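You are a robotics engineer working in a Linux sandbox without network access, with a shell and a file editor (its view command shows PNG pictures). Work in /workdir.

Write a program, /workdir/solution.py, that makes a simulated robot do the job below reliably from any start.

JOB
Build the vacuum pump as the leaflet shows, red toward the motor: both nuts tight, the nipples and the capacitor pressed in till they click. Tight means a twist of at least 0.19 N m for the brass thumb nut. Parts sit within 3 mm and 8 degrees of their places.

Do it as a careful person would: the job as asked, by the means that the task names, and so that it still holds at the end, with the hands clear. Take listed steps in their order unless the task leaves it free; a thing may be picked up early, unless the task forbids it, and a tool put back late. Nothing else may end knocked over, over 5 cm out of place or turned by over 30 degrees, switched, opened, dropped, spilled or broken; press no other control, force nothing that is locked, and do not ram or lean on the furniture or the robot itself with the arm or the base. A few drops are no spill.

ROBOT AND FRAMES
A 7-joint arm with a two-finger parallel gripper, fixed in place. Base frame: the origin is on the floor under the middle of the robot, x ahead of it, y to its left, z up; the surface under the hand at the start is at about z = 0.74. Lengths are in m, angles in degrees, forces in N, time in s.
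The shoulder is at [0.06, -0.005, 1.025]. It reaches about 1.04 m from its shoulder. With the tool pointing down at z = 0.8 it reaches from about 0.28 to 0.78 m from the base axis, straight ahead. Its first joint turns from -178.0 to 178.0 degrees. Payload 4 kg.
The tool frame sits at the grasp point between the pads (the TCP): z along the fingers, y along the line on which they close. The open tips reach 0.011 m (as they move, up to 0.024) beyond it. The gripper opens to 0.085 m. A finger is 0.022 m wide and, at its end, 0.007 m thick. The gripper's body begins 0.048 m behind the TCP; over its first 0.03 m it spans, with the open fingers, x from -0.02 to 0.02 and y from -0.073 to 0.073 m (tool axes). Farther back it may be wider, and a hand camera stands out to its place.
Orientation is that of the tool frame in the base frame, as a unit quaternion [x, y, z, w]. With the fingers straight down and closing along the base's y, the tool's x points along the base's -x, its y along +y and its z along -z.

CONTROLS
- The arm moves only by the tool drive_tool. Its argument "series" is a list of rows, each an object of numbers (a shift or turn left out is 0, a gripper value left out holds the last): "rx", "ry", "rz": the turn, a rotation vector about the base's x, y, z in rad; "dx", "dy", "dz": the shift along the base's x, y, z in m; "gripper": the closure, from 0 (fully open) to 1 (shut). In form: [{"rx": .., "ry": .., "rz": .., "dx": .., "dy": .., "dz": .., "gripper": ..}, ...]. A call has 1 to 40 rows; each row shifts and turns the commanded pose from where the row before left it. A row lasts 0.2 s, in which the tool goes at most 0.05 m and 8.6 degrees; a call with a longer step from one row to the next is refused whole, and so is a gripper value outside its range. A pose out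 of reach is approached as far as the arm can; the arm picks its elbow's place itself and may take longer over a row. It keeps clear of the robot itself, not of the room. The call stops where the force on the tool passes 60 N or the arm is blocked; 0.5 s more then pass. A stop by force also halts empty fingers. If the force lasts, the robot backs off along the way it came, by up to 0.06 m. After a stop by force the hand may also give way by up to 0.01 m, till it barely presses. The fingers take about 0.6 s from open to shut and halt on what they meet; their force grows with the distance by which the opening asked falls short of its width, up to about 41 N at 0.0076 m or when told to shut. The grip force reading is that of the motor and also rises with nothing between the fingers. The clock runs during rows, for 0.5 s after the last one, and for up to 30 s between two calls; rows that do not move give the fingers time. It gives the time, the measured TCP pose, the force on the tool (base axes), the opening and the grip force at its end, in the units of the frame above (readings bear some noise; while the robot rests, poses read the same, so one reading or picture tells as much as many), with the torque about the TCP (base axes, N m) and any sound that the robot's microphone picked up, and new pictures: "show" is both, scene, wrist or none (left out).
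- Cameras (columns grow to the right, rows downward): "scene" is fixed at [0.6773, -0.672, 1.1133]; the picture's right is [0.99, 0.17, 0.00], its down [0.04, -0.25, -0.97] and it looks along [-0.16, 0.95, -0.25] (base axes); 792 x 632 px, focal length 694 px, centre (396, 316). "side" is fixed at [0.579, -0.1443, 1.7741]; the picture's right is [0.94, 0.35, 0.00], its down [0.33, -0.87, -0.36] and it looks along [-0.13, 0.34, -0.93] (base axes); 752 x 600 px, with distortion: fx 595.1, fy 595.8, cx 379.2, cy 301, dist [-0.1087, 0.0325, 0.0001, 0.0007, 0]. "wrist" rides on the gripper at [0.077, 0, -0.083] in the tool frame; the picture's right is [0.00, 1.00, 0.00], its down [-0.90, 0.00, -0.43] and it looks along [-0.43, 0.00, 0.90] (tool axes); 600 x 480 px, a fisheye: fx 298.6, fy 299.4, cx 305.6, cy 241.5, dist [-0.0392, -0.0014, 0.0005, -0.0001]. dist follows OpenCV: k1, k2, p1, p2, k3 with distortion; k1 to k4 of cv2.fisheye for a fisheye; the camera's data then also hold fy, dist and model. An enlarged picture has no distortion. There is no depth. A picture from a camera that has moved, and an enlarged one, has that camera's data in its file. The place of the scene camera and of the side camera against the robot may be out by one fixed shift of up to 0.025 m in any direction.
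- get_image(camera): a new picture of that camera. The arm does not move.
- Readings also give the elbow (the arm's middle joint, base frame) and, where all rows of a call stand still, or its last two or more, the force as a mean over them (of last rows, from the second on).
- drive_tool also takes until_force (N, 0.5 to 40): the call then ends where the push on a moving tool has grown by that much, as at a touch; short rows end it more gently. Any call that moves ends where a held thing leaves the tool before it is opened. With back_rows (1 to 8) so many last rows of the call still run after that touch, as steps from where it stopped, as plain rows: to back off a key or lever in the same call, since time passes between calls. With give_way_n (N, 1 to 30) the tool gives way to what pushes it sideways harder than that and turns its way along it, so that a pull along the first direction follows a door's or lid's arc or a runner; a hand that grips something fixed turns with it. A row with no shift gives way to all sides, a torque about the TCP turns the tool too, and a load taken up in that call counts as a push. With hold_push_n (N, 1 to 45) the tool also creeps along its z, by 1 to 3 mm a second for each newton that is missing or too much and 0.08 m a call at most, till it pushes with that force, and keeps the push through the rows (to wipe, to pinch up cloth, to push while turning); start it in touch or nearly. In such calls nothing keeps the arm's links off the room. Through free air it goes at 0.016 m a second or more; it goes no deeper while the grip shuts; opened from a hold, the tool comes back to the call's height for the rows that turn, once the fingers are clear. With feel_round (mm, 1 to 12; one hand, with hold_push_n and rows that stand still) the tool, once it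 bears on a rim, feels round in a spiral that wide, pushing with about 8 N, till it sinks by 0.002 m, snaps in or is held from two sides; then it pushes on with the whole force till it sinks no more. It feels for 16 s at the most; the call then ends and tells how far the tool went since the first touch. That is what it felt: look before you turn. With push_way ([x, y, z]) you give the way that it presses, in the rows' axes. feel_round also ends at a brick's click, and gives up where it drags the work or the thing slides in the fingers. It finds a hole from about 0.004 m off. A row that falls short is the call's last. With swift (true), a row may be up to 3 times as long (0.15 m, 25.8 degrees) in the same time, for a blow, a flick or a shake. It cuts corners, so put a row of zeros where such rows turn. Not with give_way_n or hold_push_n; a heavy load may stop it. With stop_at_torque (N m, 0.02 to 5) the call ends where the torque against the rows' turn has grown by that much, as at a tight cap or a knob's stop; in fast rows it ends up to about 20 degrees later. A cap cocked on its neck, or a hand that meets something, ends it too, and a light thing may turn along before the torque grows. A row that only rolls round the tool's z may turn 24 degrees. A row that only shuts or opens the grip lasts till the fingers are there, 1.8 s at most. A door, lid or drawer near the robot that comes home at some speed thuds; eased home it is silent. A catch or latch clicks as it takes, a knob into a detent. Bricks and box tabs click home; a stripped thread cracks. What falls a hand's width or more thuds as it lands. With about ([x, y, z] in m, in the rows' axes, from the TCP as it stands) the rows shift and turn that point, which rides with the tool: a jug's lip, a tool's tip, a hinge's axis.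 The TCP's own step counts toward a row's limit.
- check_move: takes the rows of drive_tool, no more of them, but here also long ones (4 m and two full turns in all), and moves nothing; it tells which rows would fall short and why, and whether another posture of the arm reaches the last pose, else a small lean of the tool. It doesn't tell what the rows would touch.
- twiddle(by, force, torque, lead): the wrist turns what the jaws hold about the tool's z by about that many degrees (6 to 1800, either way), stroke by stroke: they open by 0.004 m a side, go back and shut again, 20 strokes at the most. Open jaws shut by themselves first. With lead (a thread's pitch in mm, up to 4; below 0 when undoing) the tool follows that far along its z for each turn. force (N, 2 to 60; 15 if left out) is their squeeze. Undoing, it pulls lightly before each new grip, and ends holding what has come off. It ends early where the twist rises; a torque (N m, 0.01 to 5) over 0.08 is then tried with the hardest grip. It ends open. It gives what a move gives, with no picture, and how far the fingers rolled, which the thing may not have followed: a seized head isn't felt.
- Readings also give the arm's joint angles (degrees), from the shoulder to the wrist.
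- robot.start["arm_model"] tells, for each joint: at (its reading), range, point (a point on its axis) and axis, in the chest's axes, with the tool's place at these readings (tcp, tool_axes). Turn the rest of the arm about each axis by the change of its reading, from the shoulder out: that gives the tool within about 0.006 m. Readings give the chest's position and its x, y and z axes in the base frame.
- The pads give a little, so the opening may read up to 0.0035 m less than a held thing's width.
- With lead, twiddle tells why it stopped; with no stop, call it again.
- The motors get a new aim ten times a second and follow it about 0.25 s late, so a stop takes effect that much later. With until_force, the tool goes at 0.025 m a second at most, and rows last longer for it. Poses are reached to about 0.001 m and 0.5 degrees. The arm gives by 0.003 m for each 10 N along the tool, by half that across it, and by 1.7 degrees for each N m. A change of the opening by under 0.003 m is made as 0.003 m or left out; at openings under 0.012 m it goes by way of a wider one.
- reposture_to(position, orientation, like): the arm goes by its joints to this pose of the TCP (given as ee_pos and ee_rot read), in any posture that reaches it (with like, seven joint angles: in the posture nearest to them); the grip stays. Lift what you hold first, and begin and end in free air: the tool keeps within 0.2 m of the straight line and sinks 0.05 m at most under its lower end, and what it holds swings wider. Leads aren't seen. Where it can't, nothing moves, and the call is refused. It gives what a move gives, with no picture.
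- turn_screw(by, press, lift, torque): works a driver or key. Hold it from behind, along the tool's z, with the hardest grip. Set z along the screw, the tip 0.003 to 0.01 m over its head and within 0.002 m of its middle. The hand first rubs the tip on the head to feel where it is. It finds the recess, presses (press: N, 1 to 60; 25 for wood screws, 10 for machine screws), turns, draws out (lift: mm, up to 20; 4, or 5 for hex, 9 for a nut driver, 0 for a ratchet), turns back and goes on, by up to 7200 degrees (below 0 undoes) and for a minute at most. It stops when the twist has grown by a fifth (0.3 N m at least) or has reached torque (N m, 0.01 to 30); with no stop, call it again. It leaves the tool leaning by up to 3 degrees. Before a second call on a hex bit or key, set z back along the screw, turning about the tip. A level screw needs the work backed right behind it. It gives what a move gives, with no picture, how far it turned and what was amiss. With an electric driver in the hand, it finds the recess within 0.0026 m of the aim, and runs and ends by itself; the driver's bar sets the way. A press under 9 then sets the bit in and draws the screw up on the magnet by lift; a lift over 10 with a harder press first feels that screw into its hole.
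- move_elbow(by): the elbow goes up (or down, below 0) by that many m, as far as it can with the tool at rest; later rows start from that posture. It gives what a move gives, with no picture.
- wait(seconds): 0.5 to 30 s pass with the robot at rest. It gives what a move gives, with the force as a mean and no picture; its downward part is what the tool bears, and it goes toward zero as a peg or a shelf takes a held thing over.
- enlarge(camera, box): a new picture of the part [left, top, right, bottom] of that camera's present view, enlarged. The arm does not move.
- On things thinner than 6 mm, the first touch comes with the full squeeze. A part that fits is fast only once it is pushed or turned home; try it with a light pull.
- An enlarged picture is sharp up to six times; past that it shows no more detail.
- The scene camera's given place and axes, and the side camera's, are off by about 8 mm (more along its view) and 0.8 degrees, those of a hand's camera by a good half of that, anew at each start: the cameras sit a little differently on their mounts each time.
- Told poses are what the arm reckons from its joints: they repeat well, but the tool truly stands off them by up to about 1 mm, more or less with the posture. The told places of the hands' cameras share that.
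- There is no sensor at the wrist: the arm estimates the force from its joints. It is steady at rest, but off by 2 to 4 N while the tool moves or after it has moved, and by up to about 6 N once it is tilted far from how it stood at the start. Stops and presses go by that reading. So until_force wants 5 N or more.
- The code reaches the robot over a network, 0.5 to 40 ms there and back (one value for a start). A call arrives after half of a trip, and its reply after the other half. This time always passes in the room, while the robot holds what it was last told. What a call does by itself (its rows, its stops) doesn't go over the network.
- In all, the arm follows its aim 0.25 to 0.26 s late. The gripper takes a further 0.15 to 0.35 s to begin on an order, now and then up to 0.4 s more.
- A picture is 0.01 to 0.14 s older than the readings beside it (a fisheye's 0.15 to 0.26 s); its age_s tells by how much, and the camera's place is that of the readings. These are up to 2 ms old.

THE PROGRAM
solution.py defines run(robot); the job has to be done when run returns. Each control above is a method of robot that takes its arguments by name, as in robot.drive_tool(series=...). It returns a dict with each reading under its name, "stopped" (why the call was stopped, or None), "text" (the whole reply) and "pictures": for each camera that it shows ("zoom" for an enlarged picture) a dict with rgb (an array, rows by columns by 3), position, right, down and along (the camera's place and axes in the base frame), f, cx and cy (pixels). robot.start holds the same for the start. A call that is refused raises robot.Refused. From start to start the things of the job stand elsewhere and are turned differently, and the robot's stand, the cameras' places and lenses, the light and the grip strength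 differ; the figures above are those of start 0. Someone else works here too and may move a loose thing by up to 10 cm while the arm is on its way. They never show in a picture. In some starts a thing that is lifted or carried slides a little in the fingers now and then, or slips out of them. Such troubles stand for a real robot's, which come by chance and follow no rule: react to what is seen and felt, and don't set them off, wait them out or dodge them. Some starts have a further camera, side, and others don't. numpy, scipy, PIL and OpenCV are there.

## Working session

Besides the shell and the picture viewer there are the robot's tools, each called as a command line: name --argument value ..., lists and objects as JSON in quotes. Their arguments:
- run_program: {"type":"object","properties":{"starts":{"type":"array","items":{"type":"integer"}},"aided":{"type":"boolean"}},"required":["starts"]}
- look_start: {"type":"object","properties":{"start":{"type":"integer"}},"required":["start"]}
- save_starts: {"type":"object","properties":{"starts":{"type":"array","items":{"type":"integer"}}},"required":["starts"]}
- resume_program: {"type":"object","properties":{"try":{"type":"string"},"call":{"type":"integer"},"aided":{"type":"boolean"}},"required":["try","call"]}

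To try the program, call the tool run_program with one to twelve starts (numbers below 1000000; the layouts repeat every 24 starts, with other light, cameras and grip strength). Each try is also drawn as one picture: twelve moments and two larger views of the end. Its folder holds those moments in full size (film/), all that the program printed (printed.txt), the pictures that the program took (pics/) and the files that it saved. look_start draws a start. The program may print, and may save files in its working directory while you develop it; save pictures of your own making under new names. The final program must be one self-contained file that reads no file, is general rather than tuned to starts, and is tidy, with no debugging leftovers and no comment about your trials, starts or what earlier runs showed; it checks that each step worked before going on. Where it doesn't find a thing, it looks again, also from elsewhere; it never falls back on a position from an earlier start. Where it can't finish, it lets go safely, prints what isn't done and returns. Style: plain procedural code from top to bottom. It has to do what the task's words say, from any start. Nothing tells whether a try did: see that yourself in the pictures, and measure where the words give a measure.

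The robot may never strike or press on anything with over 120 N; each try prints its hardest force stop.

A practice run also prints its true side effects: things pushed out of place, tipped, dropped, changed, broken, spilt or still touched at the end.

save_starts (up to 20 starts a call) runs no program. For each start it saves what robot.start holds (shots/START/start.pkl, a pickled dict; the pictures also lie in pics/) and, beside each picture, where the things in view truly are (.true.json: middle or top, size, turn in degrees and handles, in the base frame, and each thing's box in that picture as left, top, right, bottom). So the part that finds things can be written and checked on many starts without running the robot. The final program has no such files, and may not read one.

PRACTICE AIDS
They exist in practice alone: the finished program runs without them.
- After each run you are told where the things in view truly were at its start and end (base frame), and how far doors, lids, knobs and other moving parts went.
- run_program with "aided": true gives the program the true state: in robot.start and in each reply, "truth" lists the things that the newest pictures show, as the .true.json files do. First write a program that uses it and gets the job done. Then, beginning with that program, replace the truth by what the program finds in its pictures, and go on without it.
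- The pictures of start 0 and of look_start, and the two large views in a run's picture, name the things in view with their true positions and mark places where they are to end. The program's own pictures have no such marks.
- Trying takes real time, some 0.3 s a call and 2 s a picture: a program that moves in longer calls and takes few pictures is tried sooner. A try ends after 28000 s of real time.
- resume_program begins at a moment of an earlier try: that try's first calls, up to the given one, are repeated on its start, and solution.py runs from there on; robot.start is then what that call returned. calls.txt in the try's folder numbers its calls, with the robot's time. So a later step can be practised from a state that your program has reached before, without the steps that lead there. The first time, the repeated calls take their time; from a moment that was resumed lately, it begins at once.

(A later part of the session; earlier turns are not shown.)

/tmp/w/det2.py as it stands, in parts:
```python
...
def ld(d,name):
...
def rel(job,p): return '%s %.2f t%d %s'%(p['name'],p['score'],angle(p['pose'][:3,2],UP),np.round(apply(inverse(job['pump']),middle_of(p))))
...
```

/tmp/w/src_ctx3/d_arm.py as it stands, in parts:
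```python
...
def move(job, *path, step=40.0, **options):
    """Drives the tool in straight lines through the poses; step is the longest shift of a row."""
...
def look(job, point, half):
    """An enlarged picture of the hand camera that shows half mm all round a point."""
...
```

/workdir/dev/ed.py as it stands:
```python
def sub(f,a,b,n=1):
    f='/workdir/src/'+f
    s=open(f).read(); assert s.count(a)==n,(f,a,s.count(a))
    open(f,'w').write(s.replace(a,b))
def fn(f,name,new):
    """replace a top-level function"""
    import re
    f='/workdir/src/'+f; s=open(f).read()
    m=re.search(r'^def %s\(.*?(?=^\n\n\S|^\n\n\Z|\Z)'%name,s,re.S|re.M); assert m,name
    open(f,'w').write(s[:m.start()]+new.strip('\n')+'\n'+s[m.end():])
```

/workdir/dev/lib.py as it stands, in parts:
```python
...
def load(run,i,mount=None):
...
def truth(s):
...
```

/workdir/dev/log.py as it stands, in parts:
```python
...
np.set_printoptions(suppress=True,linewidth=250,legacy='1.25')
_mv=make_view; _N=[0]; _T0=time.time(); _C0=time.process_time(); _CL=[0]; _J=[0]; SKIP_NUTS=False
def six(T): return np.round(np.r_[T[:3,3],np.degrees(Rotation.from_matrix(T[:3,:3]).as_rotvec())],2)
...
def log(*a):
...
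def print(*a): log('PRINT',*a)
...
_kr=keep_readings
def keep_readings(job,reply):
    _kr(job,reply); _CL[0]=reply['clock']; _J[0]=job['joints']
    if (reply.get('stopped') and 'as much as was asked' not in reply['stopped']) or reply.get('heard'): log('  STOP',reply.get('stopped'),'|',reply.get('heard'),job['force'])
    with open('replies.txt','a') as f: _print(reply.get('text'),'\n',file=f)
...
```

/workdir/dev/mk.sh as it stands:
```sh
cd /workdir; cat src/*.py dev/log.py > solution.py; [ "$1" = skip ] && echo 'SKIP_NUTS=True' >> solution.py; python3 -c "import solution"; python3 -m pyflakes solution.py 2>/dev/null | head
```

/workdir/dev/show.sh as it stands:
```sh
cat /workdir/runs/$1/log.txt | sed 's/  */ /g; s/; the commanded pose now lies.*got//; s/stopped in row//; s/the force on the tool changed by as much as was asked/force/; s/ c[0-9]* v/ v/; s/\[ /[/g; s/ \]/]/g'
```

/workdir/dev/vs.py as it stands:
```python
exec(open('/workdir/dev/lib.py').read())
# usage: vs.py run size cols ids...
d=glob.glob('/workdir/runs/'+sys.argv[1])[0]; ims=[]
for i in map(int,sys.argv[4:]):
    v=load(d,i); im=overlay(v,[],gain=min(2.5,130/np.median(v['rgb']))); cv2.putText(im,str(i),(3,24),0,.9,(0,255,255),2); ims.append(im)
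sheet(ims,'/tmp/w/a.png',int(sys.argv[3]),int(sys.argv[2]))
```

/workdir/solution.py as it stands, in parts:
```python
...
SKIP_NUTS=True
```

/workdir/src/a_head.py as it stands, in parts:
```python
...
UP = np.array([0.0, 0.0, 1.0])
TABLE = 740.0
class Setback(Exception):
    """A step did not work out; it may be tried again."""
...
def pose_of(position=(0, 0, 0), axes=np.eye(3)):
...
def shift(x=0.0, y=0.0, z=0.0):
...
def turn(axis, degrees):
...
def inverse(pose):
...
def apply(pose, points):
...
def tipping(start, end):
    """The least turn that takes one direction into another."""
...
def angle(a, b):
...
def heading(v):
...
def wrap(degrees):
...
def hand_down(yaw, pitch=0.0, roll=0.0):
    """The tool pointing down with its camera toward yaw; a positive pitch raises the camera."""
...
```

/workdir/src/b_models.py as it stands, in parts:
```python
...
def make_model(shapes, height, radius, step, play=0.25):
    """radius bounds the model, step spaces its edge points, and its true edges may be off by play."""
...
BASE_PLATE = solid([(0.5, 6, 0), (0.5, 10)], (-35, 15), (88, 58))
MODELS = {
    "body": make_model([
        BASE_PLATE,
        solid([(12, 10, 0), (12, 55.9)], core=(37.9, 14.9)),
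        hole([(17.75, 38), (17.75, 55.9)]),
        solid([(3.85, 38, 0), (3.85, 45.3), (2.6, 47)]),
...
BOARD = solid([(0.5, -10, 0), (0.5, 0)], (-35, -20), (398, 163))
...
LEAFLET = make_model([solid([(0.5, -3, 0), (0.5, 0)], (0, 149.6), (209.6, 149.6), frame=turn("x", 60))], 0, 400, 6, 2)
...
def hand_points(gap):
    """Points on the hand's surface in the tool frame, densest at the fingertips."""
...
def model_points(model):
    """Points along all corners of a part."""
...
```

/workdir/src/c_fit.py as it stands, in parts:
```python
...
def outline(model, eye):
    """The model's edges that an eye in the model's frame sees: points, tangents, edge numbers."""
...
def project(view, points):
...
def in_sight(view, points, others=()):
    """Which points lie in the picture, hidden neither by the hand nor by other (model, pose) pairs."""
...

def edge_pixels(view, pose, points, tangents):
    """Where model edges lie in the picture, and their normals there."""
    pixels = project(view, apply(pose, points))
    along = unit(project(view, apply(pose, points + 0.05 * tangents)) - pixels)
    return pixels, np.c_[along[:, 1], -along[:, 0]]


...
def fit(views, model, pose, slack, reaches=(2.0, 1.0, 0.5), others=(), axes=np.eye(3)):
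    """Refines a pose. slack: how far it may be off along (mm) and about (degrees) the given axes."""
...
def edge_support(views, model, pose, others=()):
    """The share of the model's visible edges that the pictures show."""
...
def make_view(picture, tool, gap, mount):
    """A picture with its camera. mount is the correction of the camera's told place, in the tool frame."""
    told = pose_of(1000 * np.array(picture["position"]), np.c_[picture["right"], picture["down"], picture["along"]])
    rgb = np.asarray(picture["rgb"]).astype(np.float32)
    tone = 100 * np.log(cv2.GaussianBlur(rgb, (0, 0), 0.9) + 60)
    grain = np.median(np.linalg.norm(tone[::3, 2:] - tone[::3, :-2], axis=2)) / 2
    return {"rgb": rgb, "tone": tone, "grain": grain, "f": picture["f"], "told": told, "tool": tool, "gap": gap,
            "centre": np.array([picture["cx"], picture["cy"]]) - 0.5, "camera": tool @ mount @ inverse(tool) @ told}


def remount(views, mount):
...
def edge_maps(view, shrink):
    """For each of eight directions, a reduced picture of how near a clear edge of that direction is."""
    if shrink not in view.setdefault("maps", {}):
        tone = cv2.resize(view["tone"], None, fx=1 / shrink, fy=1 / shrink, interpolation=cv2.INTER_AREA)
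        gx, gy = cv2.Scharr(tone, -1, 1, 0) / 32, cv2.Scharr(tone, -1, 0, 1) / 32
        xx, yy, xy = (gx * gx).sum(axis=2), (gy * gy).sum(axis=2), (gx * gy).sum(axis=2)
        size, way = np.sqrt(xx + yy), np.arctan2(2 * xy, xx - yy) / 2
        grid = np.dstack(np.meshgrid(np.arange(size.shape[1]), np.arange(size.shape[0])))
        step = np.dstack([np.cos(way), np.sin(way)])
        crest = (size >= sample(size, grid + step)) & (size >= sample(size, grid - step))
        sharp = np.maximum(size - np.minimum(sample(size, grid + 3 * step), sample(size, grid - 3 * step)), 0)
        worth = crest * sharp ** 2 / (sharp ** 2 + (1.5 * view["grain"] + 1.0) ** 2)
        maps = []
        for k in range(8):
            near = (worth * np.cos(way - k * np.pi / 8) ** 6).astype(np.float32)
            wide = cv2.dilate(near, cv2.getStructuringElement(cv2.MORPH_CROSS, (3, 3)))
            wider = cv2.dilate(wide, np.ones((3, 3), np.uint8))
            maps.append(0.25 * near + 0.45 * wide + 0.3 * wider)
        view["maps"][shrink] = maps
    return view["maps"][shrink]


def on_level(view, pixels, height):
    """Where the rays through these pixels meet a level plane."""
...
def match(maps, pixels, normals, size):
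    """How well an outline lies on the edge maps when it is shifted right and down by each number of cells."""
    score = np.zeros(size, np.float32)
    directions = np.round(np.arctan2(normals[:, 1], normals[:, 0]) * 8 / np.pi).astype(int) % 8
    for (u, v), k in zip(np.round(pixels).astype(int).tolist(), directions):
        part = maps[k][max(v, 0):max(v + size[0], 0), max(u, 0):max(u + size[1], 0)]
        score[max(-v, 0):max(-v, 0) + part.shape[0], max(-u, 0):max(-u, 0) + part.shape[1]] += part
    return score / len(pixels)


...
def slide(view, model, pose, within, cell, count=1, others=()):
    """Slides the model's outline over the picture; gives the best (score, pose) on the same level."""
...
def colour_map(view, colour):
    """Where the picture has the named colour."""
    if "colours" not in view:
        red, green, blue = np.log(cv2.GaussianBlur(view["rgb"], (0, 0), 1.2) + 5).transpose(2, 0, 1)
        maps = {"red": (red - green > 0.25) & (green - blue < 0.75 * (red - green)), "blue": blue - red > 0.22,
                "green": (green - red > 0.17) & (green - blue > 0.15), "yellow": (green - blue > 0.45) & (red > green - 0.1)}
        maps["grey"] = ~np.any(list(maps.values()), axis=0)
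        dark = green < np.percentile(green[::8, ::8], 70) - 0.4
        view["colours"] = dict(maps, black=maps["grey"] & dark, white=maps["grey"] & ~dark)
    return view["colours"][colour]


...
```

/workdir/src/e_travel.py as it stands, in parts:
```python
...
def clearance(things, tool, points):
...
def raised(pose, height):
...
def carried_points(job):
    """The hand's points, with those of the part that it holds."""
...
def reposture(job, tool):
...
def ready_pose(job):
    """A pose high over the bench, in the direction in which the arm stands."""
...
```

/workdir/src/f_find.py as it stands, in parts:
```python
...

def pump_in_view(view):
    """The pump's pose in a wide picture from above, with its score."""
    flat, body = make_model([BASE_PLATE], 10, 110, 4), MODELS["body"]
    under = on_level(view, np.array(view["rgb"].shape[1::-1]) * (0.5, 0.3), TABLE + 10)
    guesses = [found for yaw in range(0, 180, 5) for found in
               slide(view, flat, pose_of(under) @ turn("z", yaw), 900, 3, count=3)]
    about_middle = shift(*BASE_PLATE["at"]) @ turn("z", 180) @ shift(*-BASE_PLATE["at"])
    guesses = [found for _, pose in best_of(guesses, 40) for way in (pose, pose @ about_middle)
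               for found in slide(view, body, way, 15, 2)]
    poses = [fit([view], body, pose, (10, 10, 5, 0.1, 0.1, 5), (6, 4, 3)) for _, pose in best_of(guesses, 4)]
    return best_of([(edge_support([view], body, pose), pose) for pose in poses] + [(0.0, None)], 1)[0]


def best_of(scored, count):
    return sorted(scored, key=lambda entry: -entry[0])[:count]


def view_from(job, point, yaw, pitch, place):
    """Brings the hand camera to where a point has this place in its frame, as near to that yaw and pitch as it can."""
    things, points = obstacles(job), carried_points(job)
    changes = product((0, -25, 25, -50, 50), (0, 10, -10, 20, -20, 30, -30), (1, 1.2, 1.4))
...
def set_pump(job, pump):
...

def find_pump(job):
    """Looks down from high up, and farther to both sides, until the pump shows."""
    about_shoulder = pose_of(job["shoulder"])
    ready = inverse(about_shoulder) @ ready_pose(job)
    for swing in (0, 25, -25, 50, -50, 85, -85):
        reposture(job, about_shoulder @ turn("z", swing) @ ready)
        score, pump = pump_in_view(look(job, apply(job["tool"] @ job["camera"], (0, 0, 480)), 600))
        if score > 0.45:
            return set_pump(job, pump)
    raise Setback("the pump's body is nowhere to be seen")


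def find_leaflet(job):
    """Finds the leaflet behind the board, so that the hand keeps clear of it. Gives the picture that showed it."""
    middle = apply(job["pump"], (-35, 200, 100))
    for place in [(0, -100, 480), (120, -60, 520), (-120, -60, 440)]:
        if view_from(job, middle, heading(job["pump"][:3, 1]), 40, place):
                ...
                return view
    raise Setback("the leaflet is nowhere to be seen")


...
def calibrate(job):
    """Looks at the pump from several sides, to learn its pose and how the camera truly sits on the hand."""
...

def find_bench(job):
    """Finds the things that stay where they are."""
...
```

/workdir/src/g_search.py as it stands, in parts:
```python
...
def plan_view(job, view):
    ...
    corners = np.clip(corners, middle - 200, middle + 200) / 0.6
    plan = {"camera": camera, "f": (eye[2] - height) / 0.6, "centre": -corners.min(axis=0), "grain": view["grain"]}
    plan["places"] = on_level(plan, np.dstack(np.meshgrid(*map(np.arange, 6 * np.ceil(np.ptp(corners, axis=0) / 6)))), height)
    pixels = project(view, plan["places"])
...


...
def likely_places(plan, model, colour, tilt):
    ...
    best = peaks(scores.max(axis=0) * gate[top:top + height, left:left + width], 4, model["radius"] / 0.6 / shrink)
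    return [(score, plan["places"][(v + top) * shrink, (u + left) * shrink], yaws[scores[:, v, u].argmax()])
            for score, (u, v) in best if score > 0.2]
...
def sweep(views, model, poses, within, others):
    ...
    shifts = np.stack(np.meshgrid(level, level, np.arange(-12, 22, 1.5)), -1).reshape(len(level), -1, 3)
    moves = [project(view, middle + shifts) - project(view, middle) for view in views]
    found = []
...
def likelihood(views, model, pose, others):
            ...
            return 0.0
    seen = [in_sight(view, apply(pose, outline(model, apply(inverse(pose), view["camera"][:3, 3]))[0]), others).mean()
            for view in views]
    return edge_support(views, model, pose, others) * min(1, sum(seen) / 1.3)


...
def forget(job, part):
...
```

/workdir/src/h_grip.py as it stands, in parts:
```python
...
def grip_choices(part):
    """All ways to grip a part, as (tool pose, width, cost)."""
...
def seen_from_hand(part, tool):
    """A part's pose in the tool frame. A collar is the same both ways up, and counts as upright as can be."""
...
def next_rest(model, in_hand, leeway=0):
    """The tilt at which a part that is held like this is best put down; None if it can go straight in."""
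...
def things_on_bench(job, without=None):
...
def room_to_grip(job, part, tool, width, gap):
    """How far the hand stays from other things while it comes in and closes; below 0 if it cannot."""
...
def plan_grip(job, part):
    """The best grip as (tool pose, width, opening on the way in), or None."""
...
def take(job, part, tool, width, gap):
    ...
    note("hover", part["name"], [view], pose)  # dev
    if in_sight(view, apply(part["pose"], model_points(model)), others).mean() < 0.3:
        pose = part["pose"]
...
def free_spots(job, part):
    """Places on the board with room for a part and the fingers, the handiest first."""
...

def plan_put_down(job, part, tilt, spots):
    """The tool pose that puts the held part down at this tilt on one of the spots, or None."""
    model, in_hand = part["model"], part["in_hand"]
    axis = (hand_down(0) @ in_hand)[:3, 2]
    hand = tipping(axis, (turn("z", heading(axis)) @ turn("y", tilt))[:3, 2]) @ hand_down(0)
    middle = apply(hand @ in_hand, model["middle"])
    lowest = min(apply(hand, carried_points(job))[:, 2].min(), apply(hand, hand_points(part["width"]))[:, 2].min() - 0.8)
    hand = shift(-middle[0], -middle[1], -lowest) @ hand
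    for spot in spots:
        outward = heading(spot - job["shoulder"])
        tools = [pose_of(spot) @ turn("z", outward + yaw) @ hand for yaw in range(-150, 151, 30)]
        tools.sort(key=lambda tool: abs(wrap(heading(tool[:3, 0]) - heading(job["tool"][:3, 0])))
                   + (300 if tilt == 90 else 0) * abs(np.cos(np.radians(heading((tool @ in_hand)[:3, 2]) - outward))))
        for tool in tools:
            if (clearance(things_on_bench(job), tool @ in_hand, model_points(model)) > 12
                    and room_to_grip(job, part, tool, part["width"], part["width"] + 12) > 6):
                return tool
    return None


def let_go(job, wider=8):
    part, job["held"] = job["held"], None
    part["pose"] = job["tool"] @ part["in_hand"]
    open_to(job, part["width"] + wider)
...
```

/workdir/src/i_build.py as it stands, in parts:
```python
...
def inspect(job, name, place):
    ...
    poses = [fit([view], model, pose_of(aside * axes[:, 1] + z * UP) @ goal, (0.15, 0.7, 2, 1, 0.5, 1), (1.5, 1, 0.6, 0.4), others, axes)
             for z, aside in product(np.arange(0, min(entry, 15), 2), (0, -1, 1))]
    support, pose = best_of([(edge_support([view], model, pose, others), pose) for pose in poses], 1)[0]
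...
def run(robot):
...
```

```bash
cd /workdir && cat /sys/fs/cgroup/memory.max /sys/fs/cgroup/memory.events /sys/fs/cgroup/memory.peak 2>/dev/null; free -m; dmesg 2>/dev/null | tail -5; ls -la runs/020_start5 | head -20; cat runs/020_start5/log.txt; ls -la --time-style=full-iso runs/020_start5/v | tail -2; ls -la --time-style=full-iso runs/020_start5/film.png; grep -E "SURVEY|END" runs/020_start1/log.txt | cut -c1-80; sh dev/show.sh 020_start2 | tail -22 | cut -c1-150; python3 dev/vs.py 020_start9 400 3 1 2 3 4 5
```

```text
               total        used        free      shared  buff/cache   available
Mem:            3984         360        3556          13         295        3624
Swap:              0           0           0
total 1364
drwxr-xr-x  5 agent agent    4096 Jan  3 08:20 .
drwxr-xr-x 49 agent agent    4096 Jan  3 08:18 ..
-rw-r--r--  1 agent agent    1058 Jan  1  1970 calls.txt
drwxr-xr-x  2 agent agent    4096 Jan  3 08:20 film
-rw-r--r--  1 agent agent 1205899 Jan  1  1970 film.png
-rw-r--r--  1 agent agent   49179 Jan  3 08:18 job0.pkl
-rw-r--r--  1 agent agent     170 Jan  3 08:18 log.txt
drwxr-xr-x  2 agent agent    4096 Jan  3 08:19 pics
-rw-r--r--  1 agent agent       0 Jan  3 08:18 printed.txt
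-rw-r--r--  1 agent agent   15438 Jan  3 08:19 replies.txt
-rw-r--r--  1 agent agent   86867 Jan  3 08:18 solution.py
drwxr-xr-x  2 agent agent    4096 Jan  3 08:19 v
[55 c3 v12] [600.47 277.76 749.92   0.     0.   -45.02] [-0.62 -4.02  1.12 -0.32  0.23  0.36] [-127.05  164.55   -4.81   -0.01    0.04    0.18]
[55 c3 v12] STEP 0 piston
-rw-r--r-- 1 agent agent 498627 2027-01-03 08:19:07.134122477 +0000 023.pkl
-rw-r--r-- 1 agent agent 494690 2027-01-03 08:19:07.698339890 +0000 024.pkl
-rw-r--r-- 1 agent agent 1205899 1970-01-01 00:00:00.000000000 +0000 runs/020_start5/film.png
[79 c32 v24]  SURVEY [] [0.94, 0.97, 0.93, 0.96, 1.0, 0.83, 0.97, 0.6, 0.91, 0.8
[852 c70 v141] END real 1063
[913 v144] at grip [-0.32 0.43 -0.01 0. 0.03 0.05] [0.3 -0.4 2.6]
[915 v144] gap 24.4 25
[922 v145] held 0.82 [-0.26 0.1 -0.01 0.23 0.02 0.05]
[922 v145] held 0.94 [0.23 0.16 -0.86 0.45 -0.29 0.01]
[922 v146] pump 0.6 [-0.66 0.55 -0.15 0. -0.05 -0.16]
[924 v146] settle [-0.45 0.9 0.51 0.08 0.37 0.1]
[925 v146] settle [0.26 0.05 0.11 0.08 0.37 0.1]
[926 v146] down [-0.56 1.48 8.91] [-0.8 -2.1 7.]
[927 v146] down [-0.56 1.48 8.91] [-0.7 -2.1 7.]
[929 v146] press 24 64.92 [-6.3 -5.6 22.7] False
[935 v147] inspect 0.87 0.87 [-1.17 0.34 5.14 -0.72 -0.06 0.]
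[939 v147] settle [0.12 0.13 -0.64 -0.11 -0.04 -0.25]
[940 v147] pressed 5.68 [0.1 -0.5 2.4] 6.4
[942 v147] press 34 86.02 [-3.8 -1.8 31.] False
[943 v147] STOP None | snap [-10.7 -9.4 44.6]
[943 v147] press 45 81.62 [-10.7 -9.4 44.6] True
[948 v148] inspect 0.34 0.34 [-0.88 0. 4.95 -0.24 -0.71 -0.01]
[948 v148] SETBACK capacitor it has left its place
[948 v148] PRINT capacitor: it has left its place
[955 v149] inspect 0.78 0.78 [-0.88 -0.09 -0.31 -1.98 -0.59 -0.08]
[959 v149] PRINT The pump is built.
[959 v149] END real 1287
```

View /tmp/w/a.png

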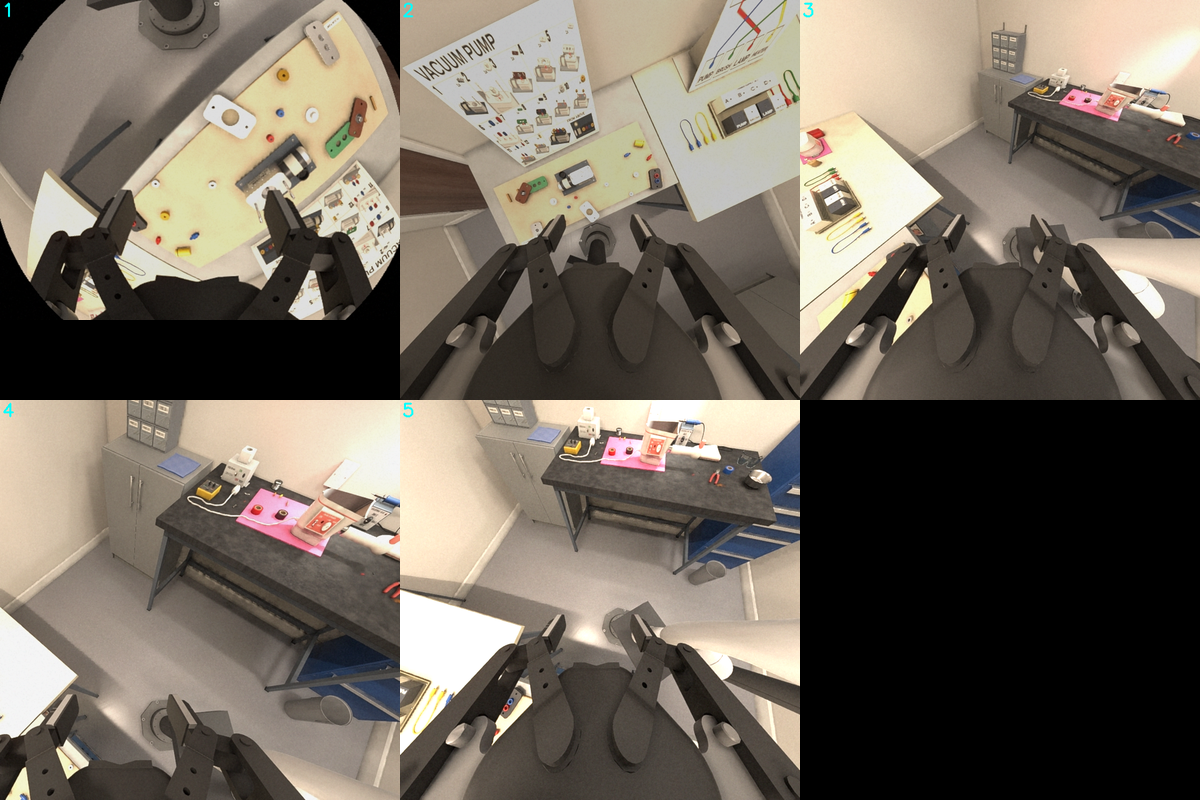

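```bash
cd /workdir && cat > /tmp/w/t.py <<'E'
__name__='x'; exec(open('/tmp/w/det2.py').read())
for d in sorted(glob.glob('/workdir/runs/020_*')+glob.glob('/workdir/runs/015_*')+glob.glob('/workdir/runs/010_*')+glob.glob('/workdir/runs/012_*')):
    if not os.path.exists(d+'/v/002.pkl'): continue
    v=load(d,2); t=time.time(); s,p=pump_in_view(v); n=int(d.split('start')[1])
    b=[c for nm,c,tt in truth(n) if nm=='body']
    print(d[-11:],v['rgb'].shape[0],round(s,2),six(p)[[0,1,2,5]],b and np.round(apply(p,(-35,15,59))-b[0]),round(time.time()-t,1))
E
python3 /tmp/w/t.py; /usr/bin/time -v python3 /tmp/w/det.py 5 2>&1 | grep -E "Maximum res|^start" || python3 - <<'E'
import resource,subprocess
subprocess.run('python3 /tmp/w/det.py 5 | head -1',shell=True); print(resource.getrusage(resource.RUSAGE_CHILDREN).ru_maxrss/1e3,'MB')
E
```

```text
/010_start1 600 0.68 [455.99 282.11 756.14 -45.  ] [-3.  4.  6.] 1.0
010_start11 600 0.69 [454.54 275.   751.35 -44.39] [-5. -3.  1.] 1.0
/010_start2 600 0.69 [563.35 315.69 757.83 -44.97] [-2.  2.  8.] 1.0
/010_start5 600 0.7 [600.17 275.62 753.02 -44.03] [-1. -2.  3.] 1.0
/010_start6 600 0.69 [460.34 416.09 750.21 -45.28] [ 1. -3.  0.] 1.0
/010_start8 600 0.61 [569.6  119.17 759.58 -89.89] [-1. -3. 10.] 1.0
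/010_start9 600 0.66 [1657.79 -211.21  750.95  152.06] [1096. -554.    1.] 1.0
/012_start4 600 0.64 [526.45 277.04 757.72 -44.28] [-3. -1.  8.] 1.0
/015_start0 600 0.67 [566.63 235.62 753.9  -44.45] [ 1. -7.  4.] 1.0
/015_start1 600 0.66 [456.05 282.08 756.14 -44.88] [-3.  4.  6.] 1.0
/015_start2 600 0.68 [563.18 315.78 757.86 -44.91] [-2.  2.  8.] 1.0
/015_start3 600 0.68 [524.68 201.28 747.54 -44.97] [] 1.0
/020_start1 600 0.7 [455.77 281.8  756.36 -44.99] [-3.  4.  6.] 1.0
/020_start2 600 0.69 [563.21 315.66 757.76 -45.06] [-2.  2.  8.] 0.9
/020_start3 600 0.69 [524.73 201.49 747.48 -44.88] [] 1.0
/020_start5 600 0.7 [600.17 275.62 753.02 -44.03] [-1. -2.  3.] 1.0
/020_start6 600 0.69 [460.14 415.99 750.91 -45.19] [ 1. -4.  1.] 1.0
/020_start7 600 0.71 [461.36 278.56 750.27 -45.37] [2. 1. 0.] 0.9
/020_start8 600 0.62 [569.6  119.17 759.59 -89.9 ] [-1. -3. 10.] 0.9
/020_start9 600 0.72 [ 218.92 -161.57  749.64  175.32] [-333. -492.   -0.] 0.9
start 5 22.8 []
717.592 MB
```

```bash
cd /workdir && python3 - <<'E'
exec(open('/workdir/dev/ed.py').read())
fn('f_find.py','pump_in_view','''
def pump_in_view(view):
    """The pump's pose in a wide picture from above, with a score that counts the edges of its body and of its board."""
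    flat, body, board = make_model([BASE_PLATE], 10, 110, 4), MODELS["body"], make_model([BOARD], 0, 450, 6, 3)
    under = on_level(view, np.array(view["rgb"].shape[1::-1]) * (0.5, 0.3), TABLE + 10)
    guesses = [found for yaw in range(0, 180, 5) for found in slide(view, flat, pose_of(under) @ turn("z", yaw), 700, 3, count=6)
               if 300 < np.linalg.norm(found[1][:2, 3]) < 900]
    about_middle = shift(*BASE_PLATE["at"]) @ turn("z", 180) @ shift(*-BASE_PLATE["at"])
    guesses = [(score * share_in_sight(view, body, pose), pose) for _, guess in best_of(guesses, 60)
               for way in (guess, guess @ about_middle) for score, pose in slide(view, body, way, 15, 2)]
    found = [(0.0, None)]
    for _, pose in best_of(guesses, 12):
        pose = fit([view], body, pose, (10, 10, 5, 0.1, 0.1, 5), (6, 4, 3))
        around = fit([view], board, pose, (5, 5, 5, 0.3, 0.3, 2), (12, 8, 5))
        supports = [edge_support([view], model, at) * min(1, 1.5 * share_in_sight(view, model, at))
                    for model, at in ((body, pose), (board, around))]
        found.append((np.sqrt(np.prod(supports)), pose))
    log("   pumps", [(round(s, 2), np.round(six(p)[[0, 1, 5]])) for s, p in best_of(found[1:], 4)])  # dev
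    return best_of(found, 1)[0]
''')
sub('c_fit.py','''def edge_pixels(''','''def share_in_sight(view, model, pose, others=()):
    points = outline(model, apply(inverse(pose), view["camera"][:3, 3]))[0]
    return in_sight(view, apply(pose, points), others).mean()


def edge_pixels(''')
sub('g_search.py','''    seen = [in_sight(view, apply(pose, outline(model, apply(inverse(pose), view["camera"][:3, 3]))[0]), others).mean()
            for view in views]
    return edge_support(views, model, pose, others) * min(1, sum(seen) / 1.3)
''','''    seen = sum(share_in_sight(view, model, pose, others) for view in views)
    return edge_support(views, model, pose, others) * min(1, seen / 1.3)
''')
sub('h_grip.py','in_sight(view, apply(part["pose"], model_points(model)), others).mean() < 0.3','share_in_sight(view, model, part["pose"], others) < 0.3')
fn('f_find.py','find_pump','''
def find_pump(job):
    """Finds the pump in what the camera sees from high up."""
    score, pump = pump_in_view(look(job, apply(job["tool"] @ job["camera"], (0, 0, 480)), 600))
    if score < 0.5:
        raise Setback("the pump's body does not show")
    set_pump(job, pump)
''')
fn('f_find.py','find_bench','''
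def measure_bench(job):
    """Finds the things that stay where they are."""
    job["fixed"], job["mount"] = [], np.eye(4)
    find_pump(job)
    view = find_leaflet(job)
    in_camera = inverse(view["camera"]) @ job["fixed"][2][1]
    calibrate(job)
    remount([view], job["mount"])
    pose = view["camera"] @ in_camera
    pose = shift(*pose[:2, 3], job["pump"][2, 3] - 5) @ turn("z", heading(pose[:3, 0]))
    job["fixed"][2] = LEAFLET, fit([view], LEAFLET, pose, (5, 5, 0.2, 0.1, 0.1, 1), (5, 3, 3))


def find_bench(job):
    """Looks down from high up, and farther to both sides, until the pump and the leaflet are found."""
    about_shoulder = pose_of(job["shoulder"])
    ready = inverse(about_shoulder) @ ready_pose(job)
    for swing in (0, 20, -20, 45, -45, 80, -80):
        try:
            reposture(job, about_shoulder @ turn("z", swing) @ ready)
            measure_bench(job)
            return
        except Setback as setback:
            print(f"Finding the pump: {setback}")
            move(job, raised(job["aim"], ready_pose(job)[2, 3] - job["aim"][2, 3]))
    raise Setback("the pump and its leaflet were not found")
''')
sub('f_find.py','"the leaflet is nowhere to be seen"','"the leaflet does not show"')
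# memory
sub('c_fit.py','''    rgb = np.asarray(picture["rgb"]).astype(np.float32)
    tone = 100 * np.log(cv2.GaussianBlur(rgb, (0, 0), 0.9) + 60)''','''    rgb = np.ascontiguousarray(picture["rgb"], np.uint8)
    tone = 100 * np.log(cv2.GaussianBlur(np.float32(rgb), (0, 0), 0.9) + 60)''')
sub('c_fit.py','cv2.GaussianBlur(view["rgb"], (0, 0), 1.2)','cv2.GaussianBlur(np.float32(view["rgb"]), (0, 0), 1.2)')
sub('c_fit.py','maps.append(0.25 * near + 0.45 * wide + 0.3 * wider)','maps.append(np.uint8(50 * near + 90 * wide + 60 * wider))')
sub('c_fit.py','how near a clear edge of that direction is.','how near a clear edge of that direction is (0..200).')
sub('c_fit.py','score = np.zeros(size, np.float32)','score = np.zeros(size, np.uint16)')
sub('c_fit.py','return score / len(pixels)','return np.float32(score) / (200 * len(pixels))')
sub('g_search.py','''    plan["places"] = on_level(''','''    places = on_level(''')
sub('g_search.py','''plan["places"][(v + top) * shrink, (u + left) * shrink]''','''on_level(plan, ((u + left) * shrink, (v + top) * shrink), plan["height"])''')
sub('g_search.py','plan["places"]','places',2)
sub('g_search.py','''"centre": -corners.min(axis=0), "grain": view["grain"]}''','''"centre": -corners.min(axis=0), "grain": view["grain"],
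            "height": height}''')
sub('g_search.py','moves = [project(view, middle + shifts) - project(view, middle) for view in views]','moves = [np.float32(project(view, middle + shifts) - project(view, middle)) for view in views]')
E
sed -i 's/round(time.time()-t,1))/end=" ")/' /tmp/w/t.py; python3 /tmp/w/t.py | sed 's/array//g; s/  */ /g' | awk 'NR>6' | cut -c1-220; python3 - <<'E'
import resource,subprocess
subprocess.run('python3 /tmp/w/det.py 5',shell=True); print(resource.getrusage(resource.RUSAGE_CHILDREN).ru_maxrss/1e3,'MB')
E
```

```text
/010_start8 600 0.7 [569.6 119.17 759.58 -89.89] [-1. -3. 10.] pumps [(np.float64(0.63), ([602., 279., -45.])), (np.float64(0.63), ([602., 279., -45.])), (np.float64(0.63), ([602., 279., -45.])), (np.float64(0.19), ([809
/010_start9 600 0.63 [601.85 279.18 749.17 -44.89] [ 2. 2. -1.] pumps [(np.float64(0.73), ([526., 277., -44.])), (np.float64(0.73), ([526., 277., -44.])), (np.float64(0.22), ([569., 582., 148.])), (np.float64(0.22), ([56
/012_start4 600 0.73 [526.45 277.04 757.72 -44.28] [-3. -1. 8.] pumps [(np.float64(0.75), ([567., 236., -44.])), (np.float64(0.75), ([567., 236., -44.])), (np.float64(0.75), ([567., 236., -44.])), (np.float64(0.75), ([56
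/015_start0 600 0.75 [566.64 235.63 753.86 -44.43] [ 1. -7. 4.] pumps [(np.float64(0.76), ([456., 282., -45.])), (np.float64(0.76), ([456., 282., -45.])), (np.float64(0.22), ([452., 664., -94.])), (np.float64(0.22), ([60
/015_start1 600 0.76 [456.05 282.08 756.14 -44.88] [-3. 4. 6.] pumps [(np.float64(0.77), ([563., 316., -45.])), (np.float64(0.77), ([563., 316., -45.])), (np.float64(0.77), ([563., 316., -45.])), (np.float64(0.77), ([563
/015_start2 600 0.77 [563.18 315.78 757.86 -44.91] [-2. 2. 8.] pumps [(np.float64(0.7), ([525., 201., -45.])), (np.float64(0.69), ([525., 201., -45.])), (np.float64(0.69), ([525., 201., -45.])), (np.float64(0.26), ([757.
/015_start3 600 0.7 [524.68 201.28 747.54 -44.97] [] pumps [(np.float64(0.78), ([456., 282., -45.])), (np.float64(0.78), ([456., 282., -45.])), (np.float64(0.23), ([510., 492., -56.])), (np.float64(0.22), ([453., 661., -
/020_start1 600 0.78 [455.79 281.78 756.4 -44.98] [-3. 4. 6.] pumps [(np.float64(0.77), ([563., 316., -45.])), (np.float64(0.77), ([563., 316., -45.])), (np.float64(0.77), ([563., 316., -45.])), (np.float64(0.77), ([563.
/020_start2 600 0.77 [563.21 315.66 757.76 -45.06] [-2. 2. 8.] pumps [(np.float64(0.69), ([525., 202., -45.])), (np.float64(0.69), ([525., 201., -45.])), (np.float64(0.21), ([674., 477., 115.])), (np.float64(0.2), ([745.
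/020_start3 600 0.69 [524.73 201.56 747.42 -44.86] [] pumps [(np.float64(0.77), ([600., 276., -44.])), (np.float64(0.77), ([600., 276., -44.])), (np.float64(0.77), ([600., 276., -44.])), (np.float64(0.77), ([600., 276., 
/020_start5 600 0.77 [600.17 275.62 753.02 -44.03] [-1. -2. 3.] pumps [(np.float64(0.77), ([460., 416., -45.])), (np.float64(0.76), ([460., 416., -45.])), (np.float64(0.76), ([460., 416., -45.])), (np.float64(0.76), ([46
/020_start6 600 0.77 [460.14 415.99 750.91 -45.19] [ 1. -4. 1.] pumps [(np.float64(0.74), ([461., 279., -45.])), (np.float64(0.74), ([461., 279., -45.])), (np.float64(0.74), ([461., 279., -45.])), (np.float64(0.74), ([46
/020_start7 600 0.74 [461.36 278.56 750.27 -45.37] [2. 1. 0.] pumps [(np.float64(0.7), ([570., 119., -90.])), (np.float64(0.7), ([570., 119., -90.])), (np.float64(0.7), ([570., 119., -90.])), (np.float64(0.7), ([570., 11
/020_start8 600 0.7 [569.58 119.2 759.61 -89.93] [-1. -3. 10.] pumps [(np.float64(0.63), ([602., 279., -45.])), (np.float64(0.63), ([602., 279., -45.])), (np.float64(0.18), ([584., 338., 137.])), (np.float64(0.18), ([361
/020_start9 600 0.63 [601.99 278.91 749.41 -44.85] [ 2. 1. -1.] 
start 5 22.8 []
piston 0.99 1.0 w14 | diaphra 0.85 t2/3 0.9 s2 w14 | chamber 0.97 0.6 w54 | valve p 1.02 0.6 w54 | red val 0.94 0.4 w15 | blue va 0.98 0.7 w15 | gasket 0.94 t1/0 1.4 s1 w54 | head 0.98 0.4 s8 w54 | collar 0.93 0.4 w17 | collar 0.77 0.6 s24 w17 0 2s | nut 0.87 t4/0 0.2 s4 w24 | nut 0.87 0.9 w24 | red nip 0.58 t90/90 1.1 w15+11 90 | blue ni 0.60 t90/90 0.8 s45 w15+11 0 | capacit 0.79 t90/90 1.2 s34 w25 90
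399.6 MB
```

```bash
cd /workdir && python3 - <<'E'
exec(open('/workdir/dev/ed.py').read())
sub('f_find.py','if score < 0.5:','if score < 0.42:')
sub('f_find.py','''    log("   pumps", [(round(s, 2), np.round(six(p)[[0, 1, 5]])) for s, p in best_of(found[1:], 4)])  # dev
''','')
fn('h_grip.py','plan_put_down','''
def plan_put_down(job, part, tilt, spots):
    """The tool pose that puts the held part down at this tilt on one of the spots, with room for the next grip; or None."""
    model, in_hand = part["model"], part["in_hand"]
    axis = (hand_down(0) @ in_hand)[:3, 2]
    hand = tipping(axis, (turn("z", heading(axis)) @ turn("y", tilt))[:3, 2]) @ hand_down(0)
    middle = apply(hand @ in_hand, model["middle"])
    lowest = min(apply(hand, carried_points(job))[:, 2].min(), apply(hand, hand_points(part["width"]))[:, 2].min() - 0.8)
    hand = shift(-middle[0], -middle[1], -lowest) @ hand
    lying = dict(part, pose=hand @ in_hand)
    righting = [(inverse(hand) @ tool, width) for tool, width, cost in (grip_choices(lying) if tilt >= 90 else ())
                if cost < 16 and (next_rest(model, seen_from_hand(lying, tool)) or 0) < tilt - 45]
    first = None
    for spot in spots:
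        tools = [pose_of(spot) @ turn("z", yaw) @ hand for yaw in range(0, 360, 30)]
        for tool in sorted(tools, key=lambda tool: abs(wrap(heading(tool[:3, 0]) - heading(job["tool"][:3, 0])))):
            if (clearance(things_on_bench(job), tool @ in_hand, model_points(model)) > 12
                    and room_to_grip(job, part, tool, part["width"], part["width"] + 12) > 6):
                if not righting or sum(room_to_grip(job, part, tool @ grip, width, width + 12) > 6 for grip, width in righting) > 2:
                    return tool
                first = tool if first is None else first
    return first
''')
E
python3 dev/notes.py 020_start2 'seated capac|held capacitor v145|pump body v146' 330 3; python3 dev/rep.py 020_start2 943 949 | cut -c1-200
```

```text
943.4 [0.5436 0.4075 0.8307] force: [-10.7 -9.4 44.6] torque: [-0.42 0.66 0.07] gap: 0.0064 force: 0.6 heard: snap 
944.5 [0.5433 0.4073 0.8309] force: [-2.0 -2.3 11.2] torque: [-0.1 0.21 0.04] gap: 0.0064 force: 0.3
945.6 [0.5433 0.4066 0.855] force: [-0.4 -0.8 2.4] torque: [-0.03 -0.09 -0.05] gap: 0.0064 force: 0.1
946.8 [0.5431 0.4068 0.8542] force: [-0.3 -0.5 2.1] torque: [-0.12 -0.06 -0.1] gap: 0.0405 force: 0.1
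947.5 [0.543 0.4078 0.853] force: [0.1 0.0 2.2] torque: [-0.18 0.01 -0.09] gap: 0.0405 force: 0.0
948.5 [0.5431 0.4078 0.8533] force: [0.0 0.0 2.3] torque: [-0.18 0.01 -0.08] gap: 0.0405 force: 0.1
```

View /tmp/w/a.png

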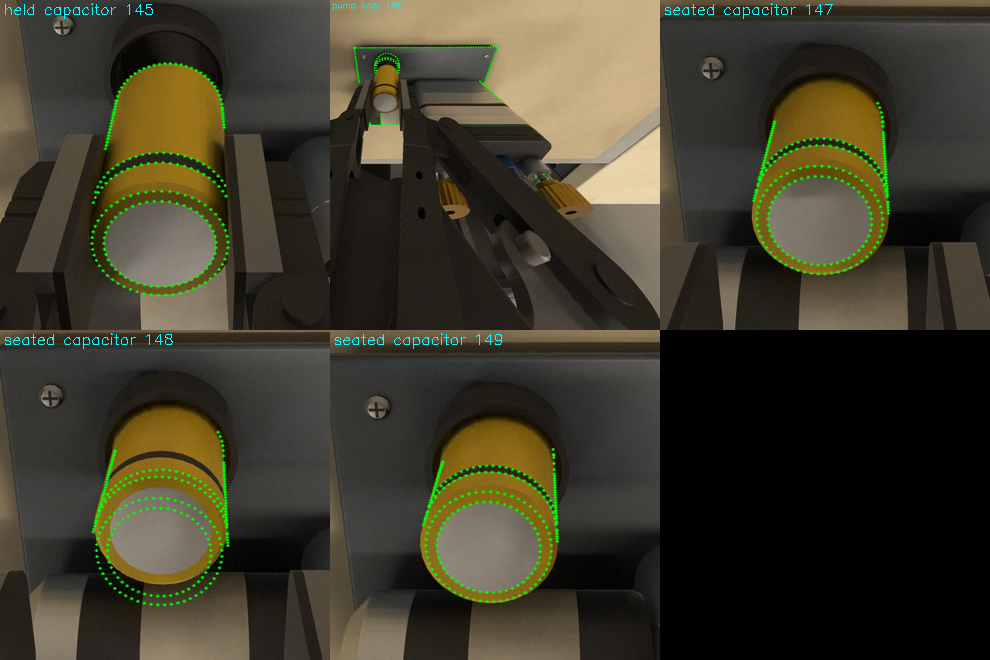

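```bash
cd /workdir && python3 - <<'E'
exec(open('/workdir/dev/ed.py').read())
sub('i_build.py','np.arange(0, min(entry, 15), 2)','np.arange(-2, min(entry, 15), 2)')
E
cat > /tmp/w/t.py <<'E'
__name__='x'; exec(open('/tmp/w/det2.py').read())
for d,f,name in [('020_start3','job14','capacitor'),('020_start8','job12','red nipple')]:
    job=ld('/workdir/runs/'+d,f); p=[p for p in job['loose'] if p['name']==name][0]; forget(job,p)
    for k in range(3):
        t=time.time(); tool,w,g=plan_grip(job,p); p['in_hand']=seen_from_hand(p,tool); p['width']=w; job['held']=p; job['gap']=w; job['tool']=tool
        r=next_rest(p['model'],p['in_hand']); print(rel(job,p),'slant',round(angle(tool[:3,2],-UP)),r,round(time.time()-t,1))
        if r is None: break
        tool=plan_put_down(job,p,r,free_spots(job,p)); p['pose']=tool@p['in_hand']; print('   ',round(time.time()-t,1))
E
python3 /tmp/w/t.py; sh dev/mk.sh skip
```

```text
capacitor 0.74 t89 [321. 110.  12.] slant 15 90 2.3
    3.2
capacitor 0.74 t90 [120.  30.  12.] slant 45 0 0.1
    0.2
capacitor 0.74 t0 [120.  30.  22.] slant 0 None 0.1
red nipple 0.68 t90 [277. 112.   8.] slant 0 90 0.3
    0.9
red nipple 0.68 t90 [120.  50.   8.] slant 35 0 0.1
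    0.3
red nipple 0.68 t0 [120.  50.  16.] slant 0 None 0.2
```

```bash
cd /workdir && python3 - <<'E'
s=open('dev/log.py').read()
s=s.replace("    _kr(job,reply);","    if SKIP_NUTS and reply['clock']>LIMIT: raise RuntimeError('too long')\n    _kr(job,reply);").replace("SKIP_NUTS=False","SKIP_NUTS=False; LIMIT=1400")
open('dev/log.py','w').write(s)
E
sh dev/mk.sh skip
```

```text
(no output)
```

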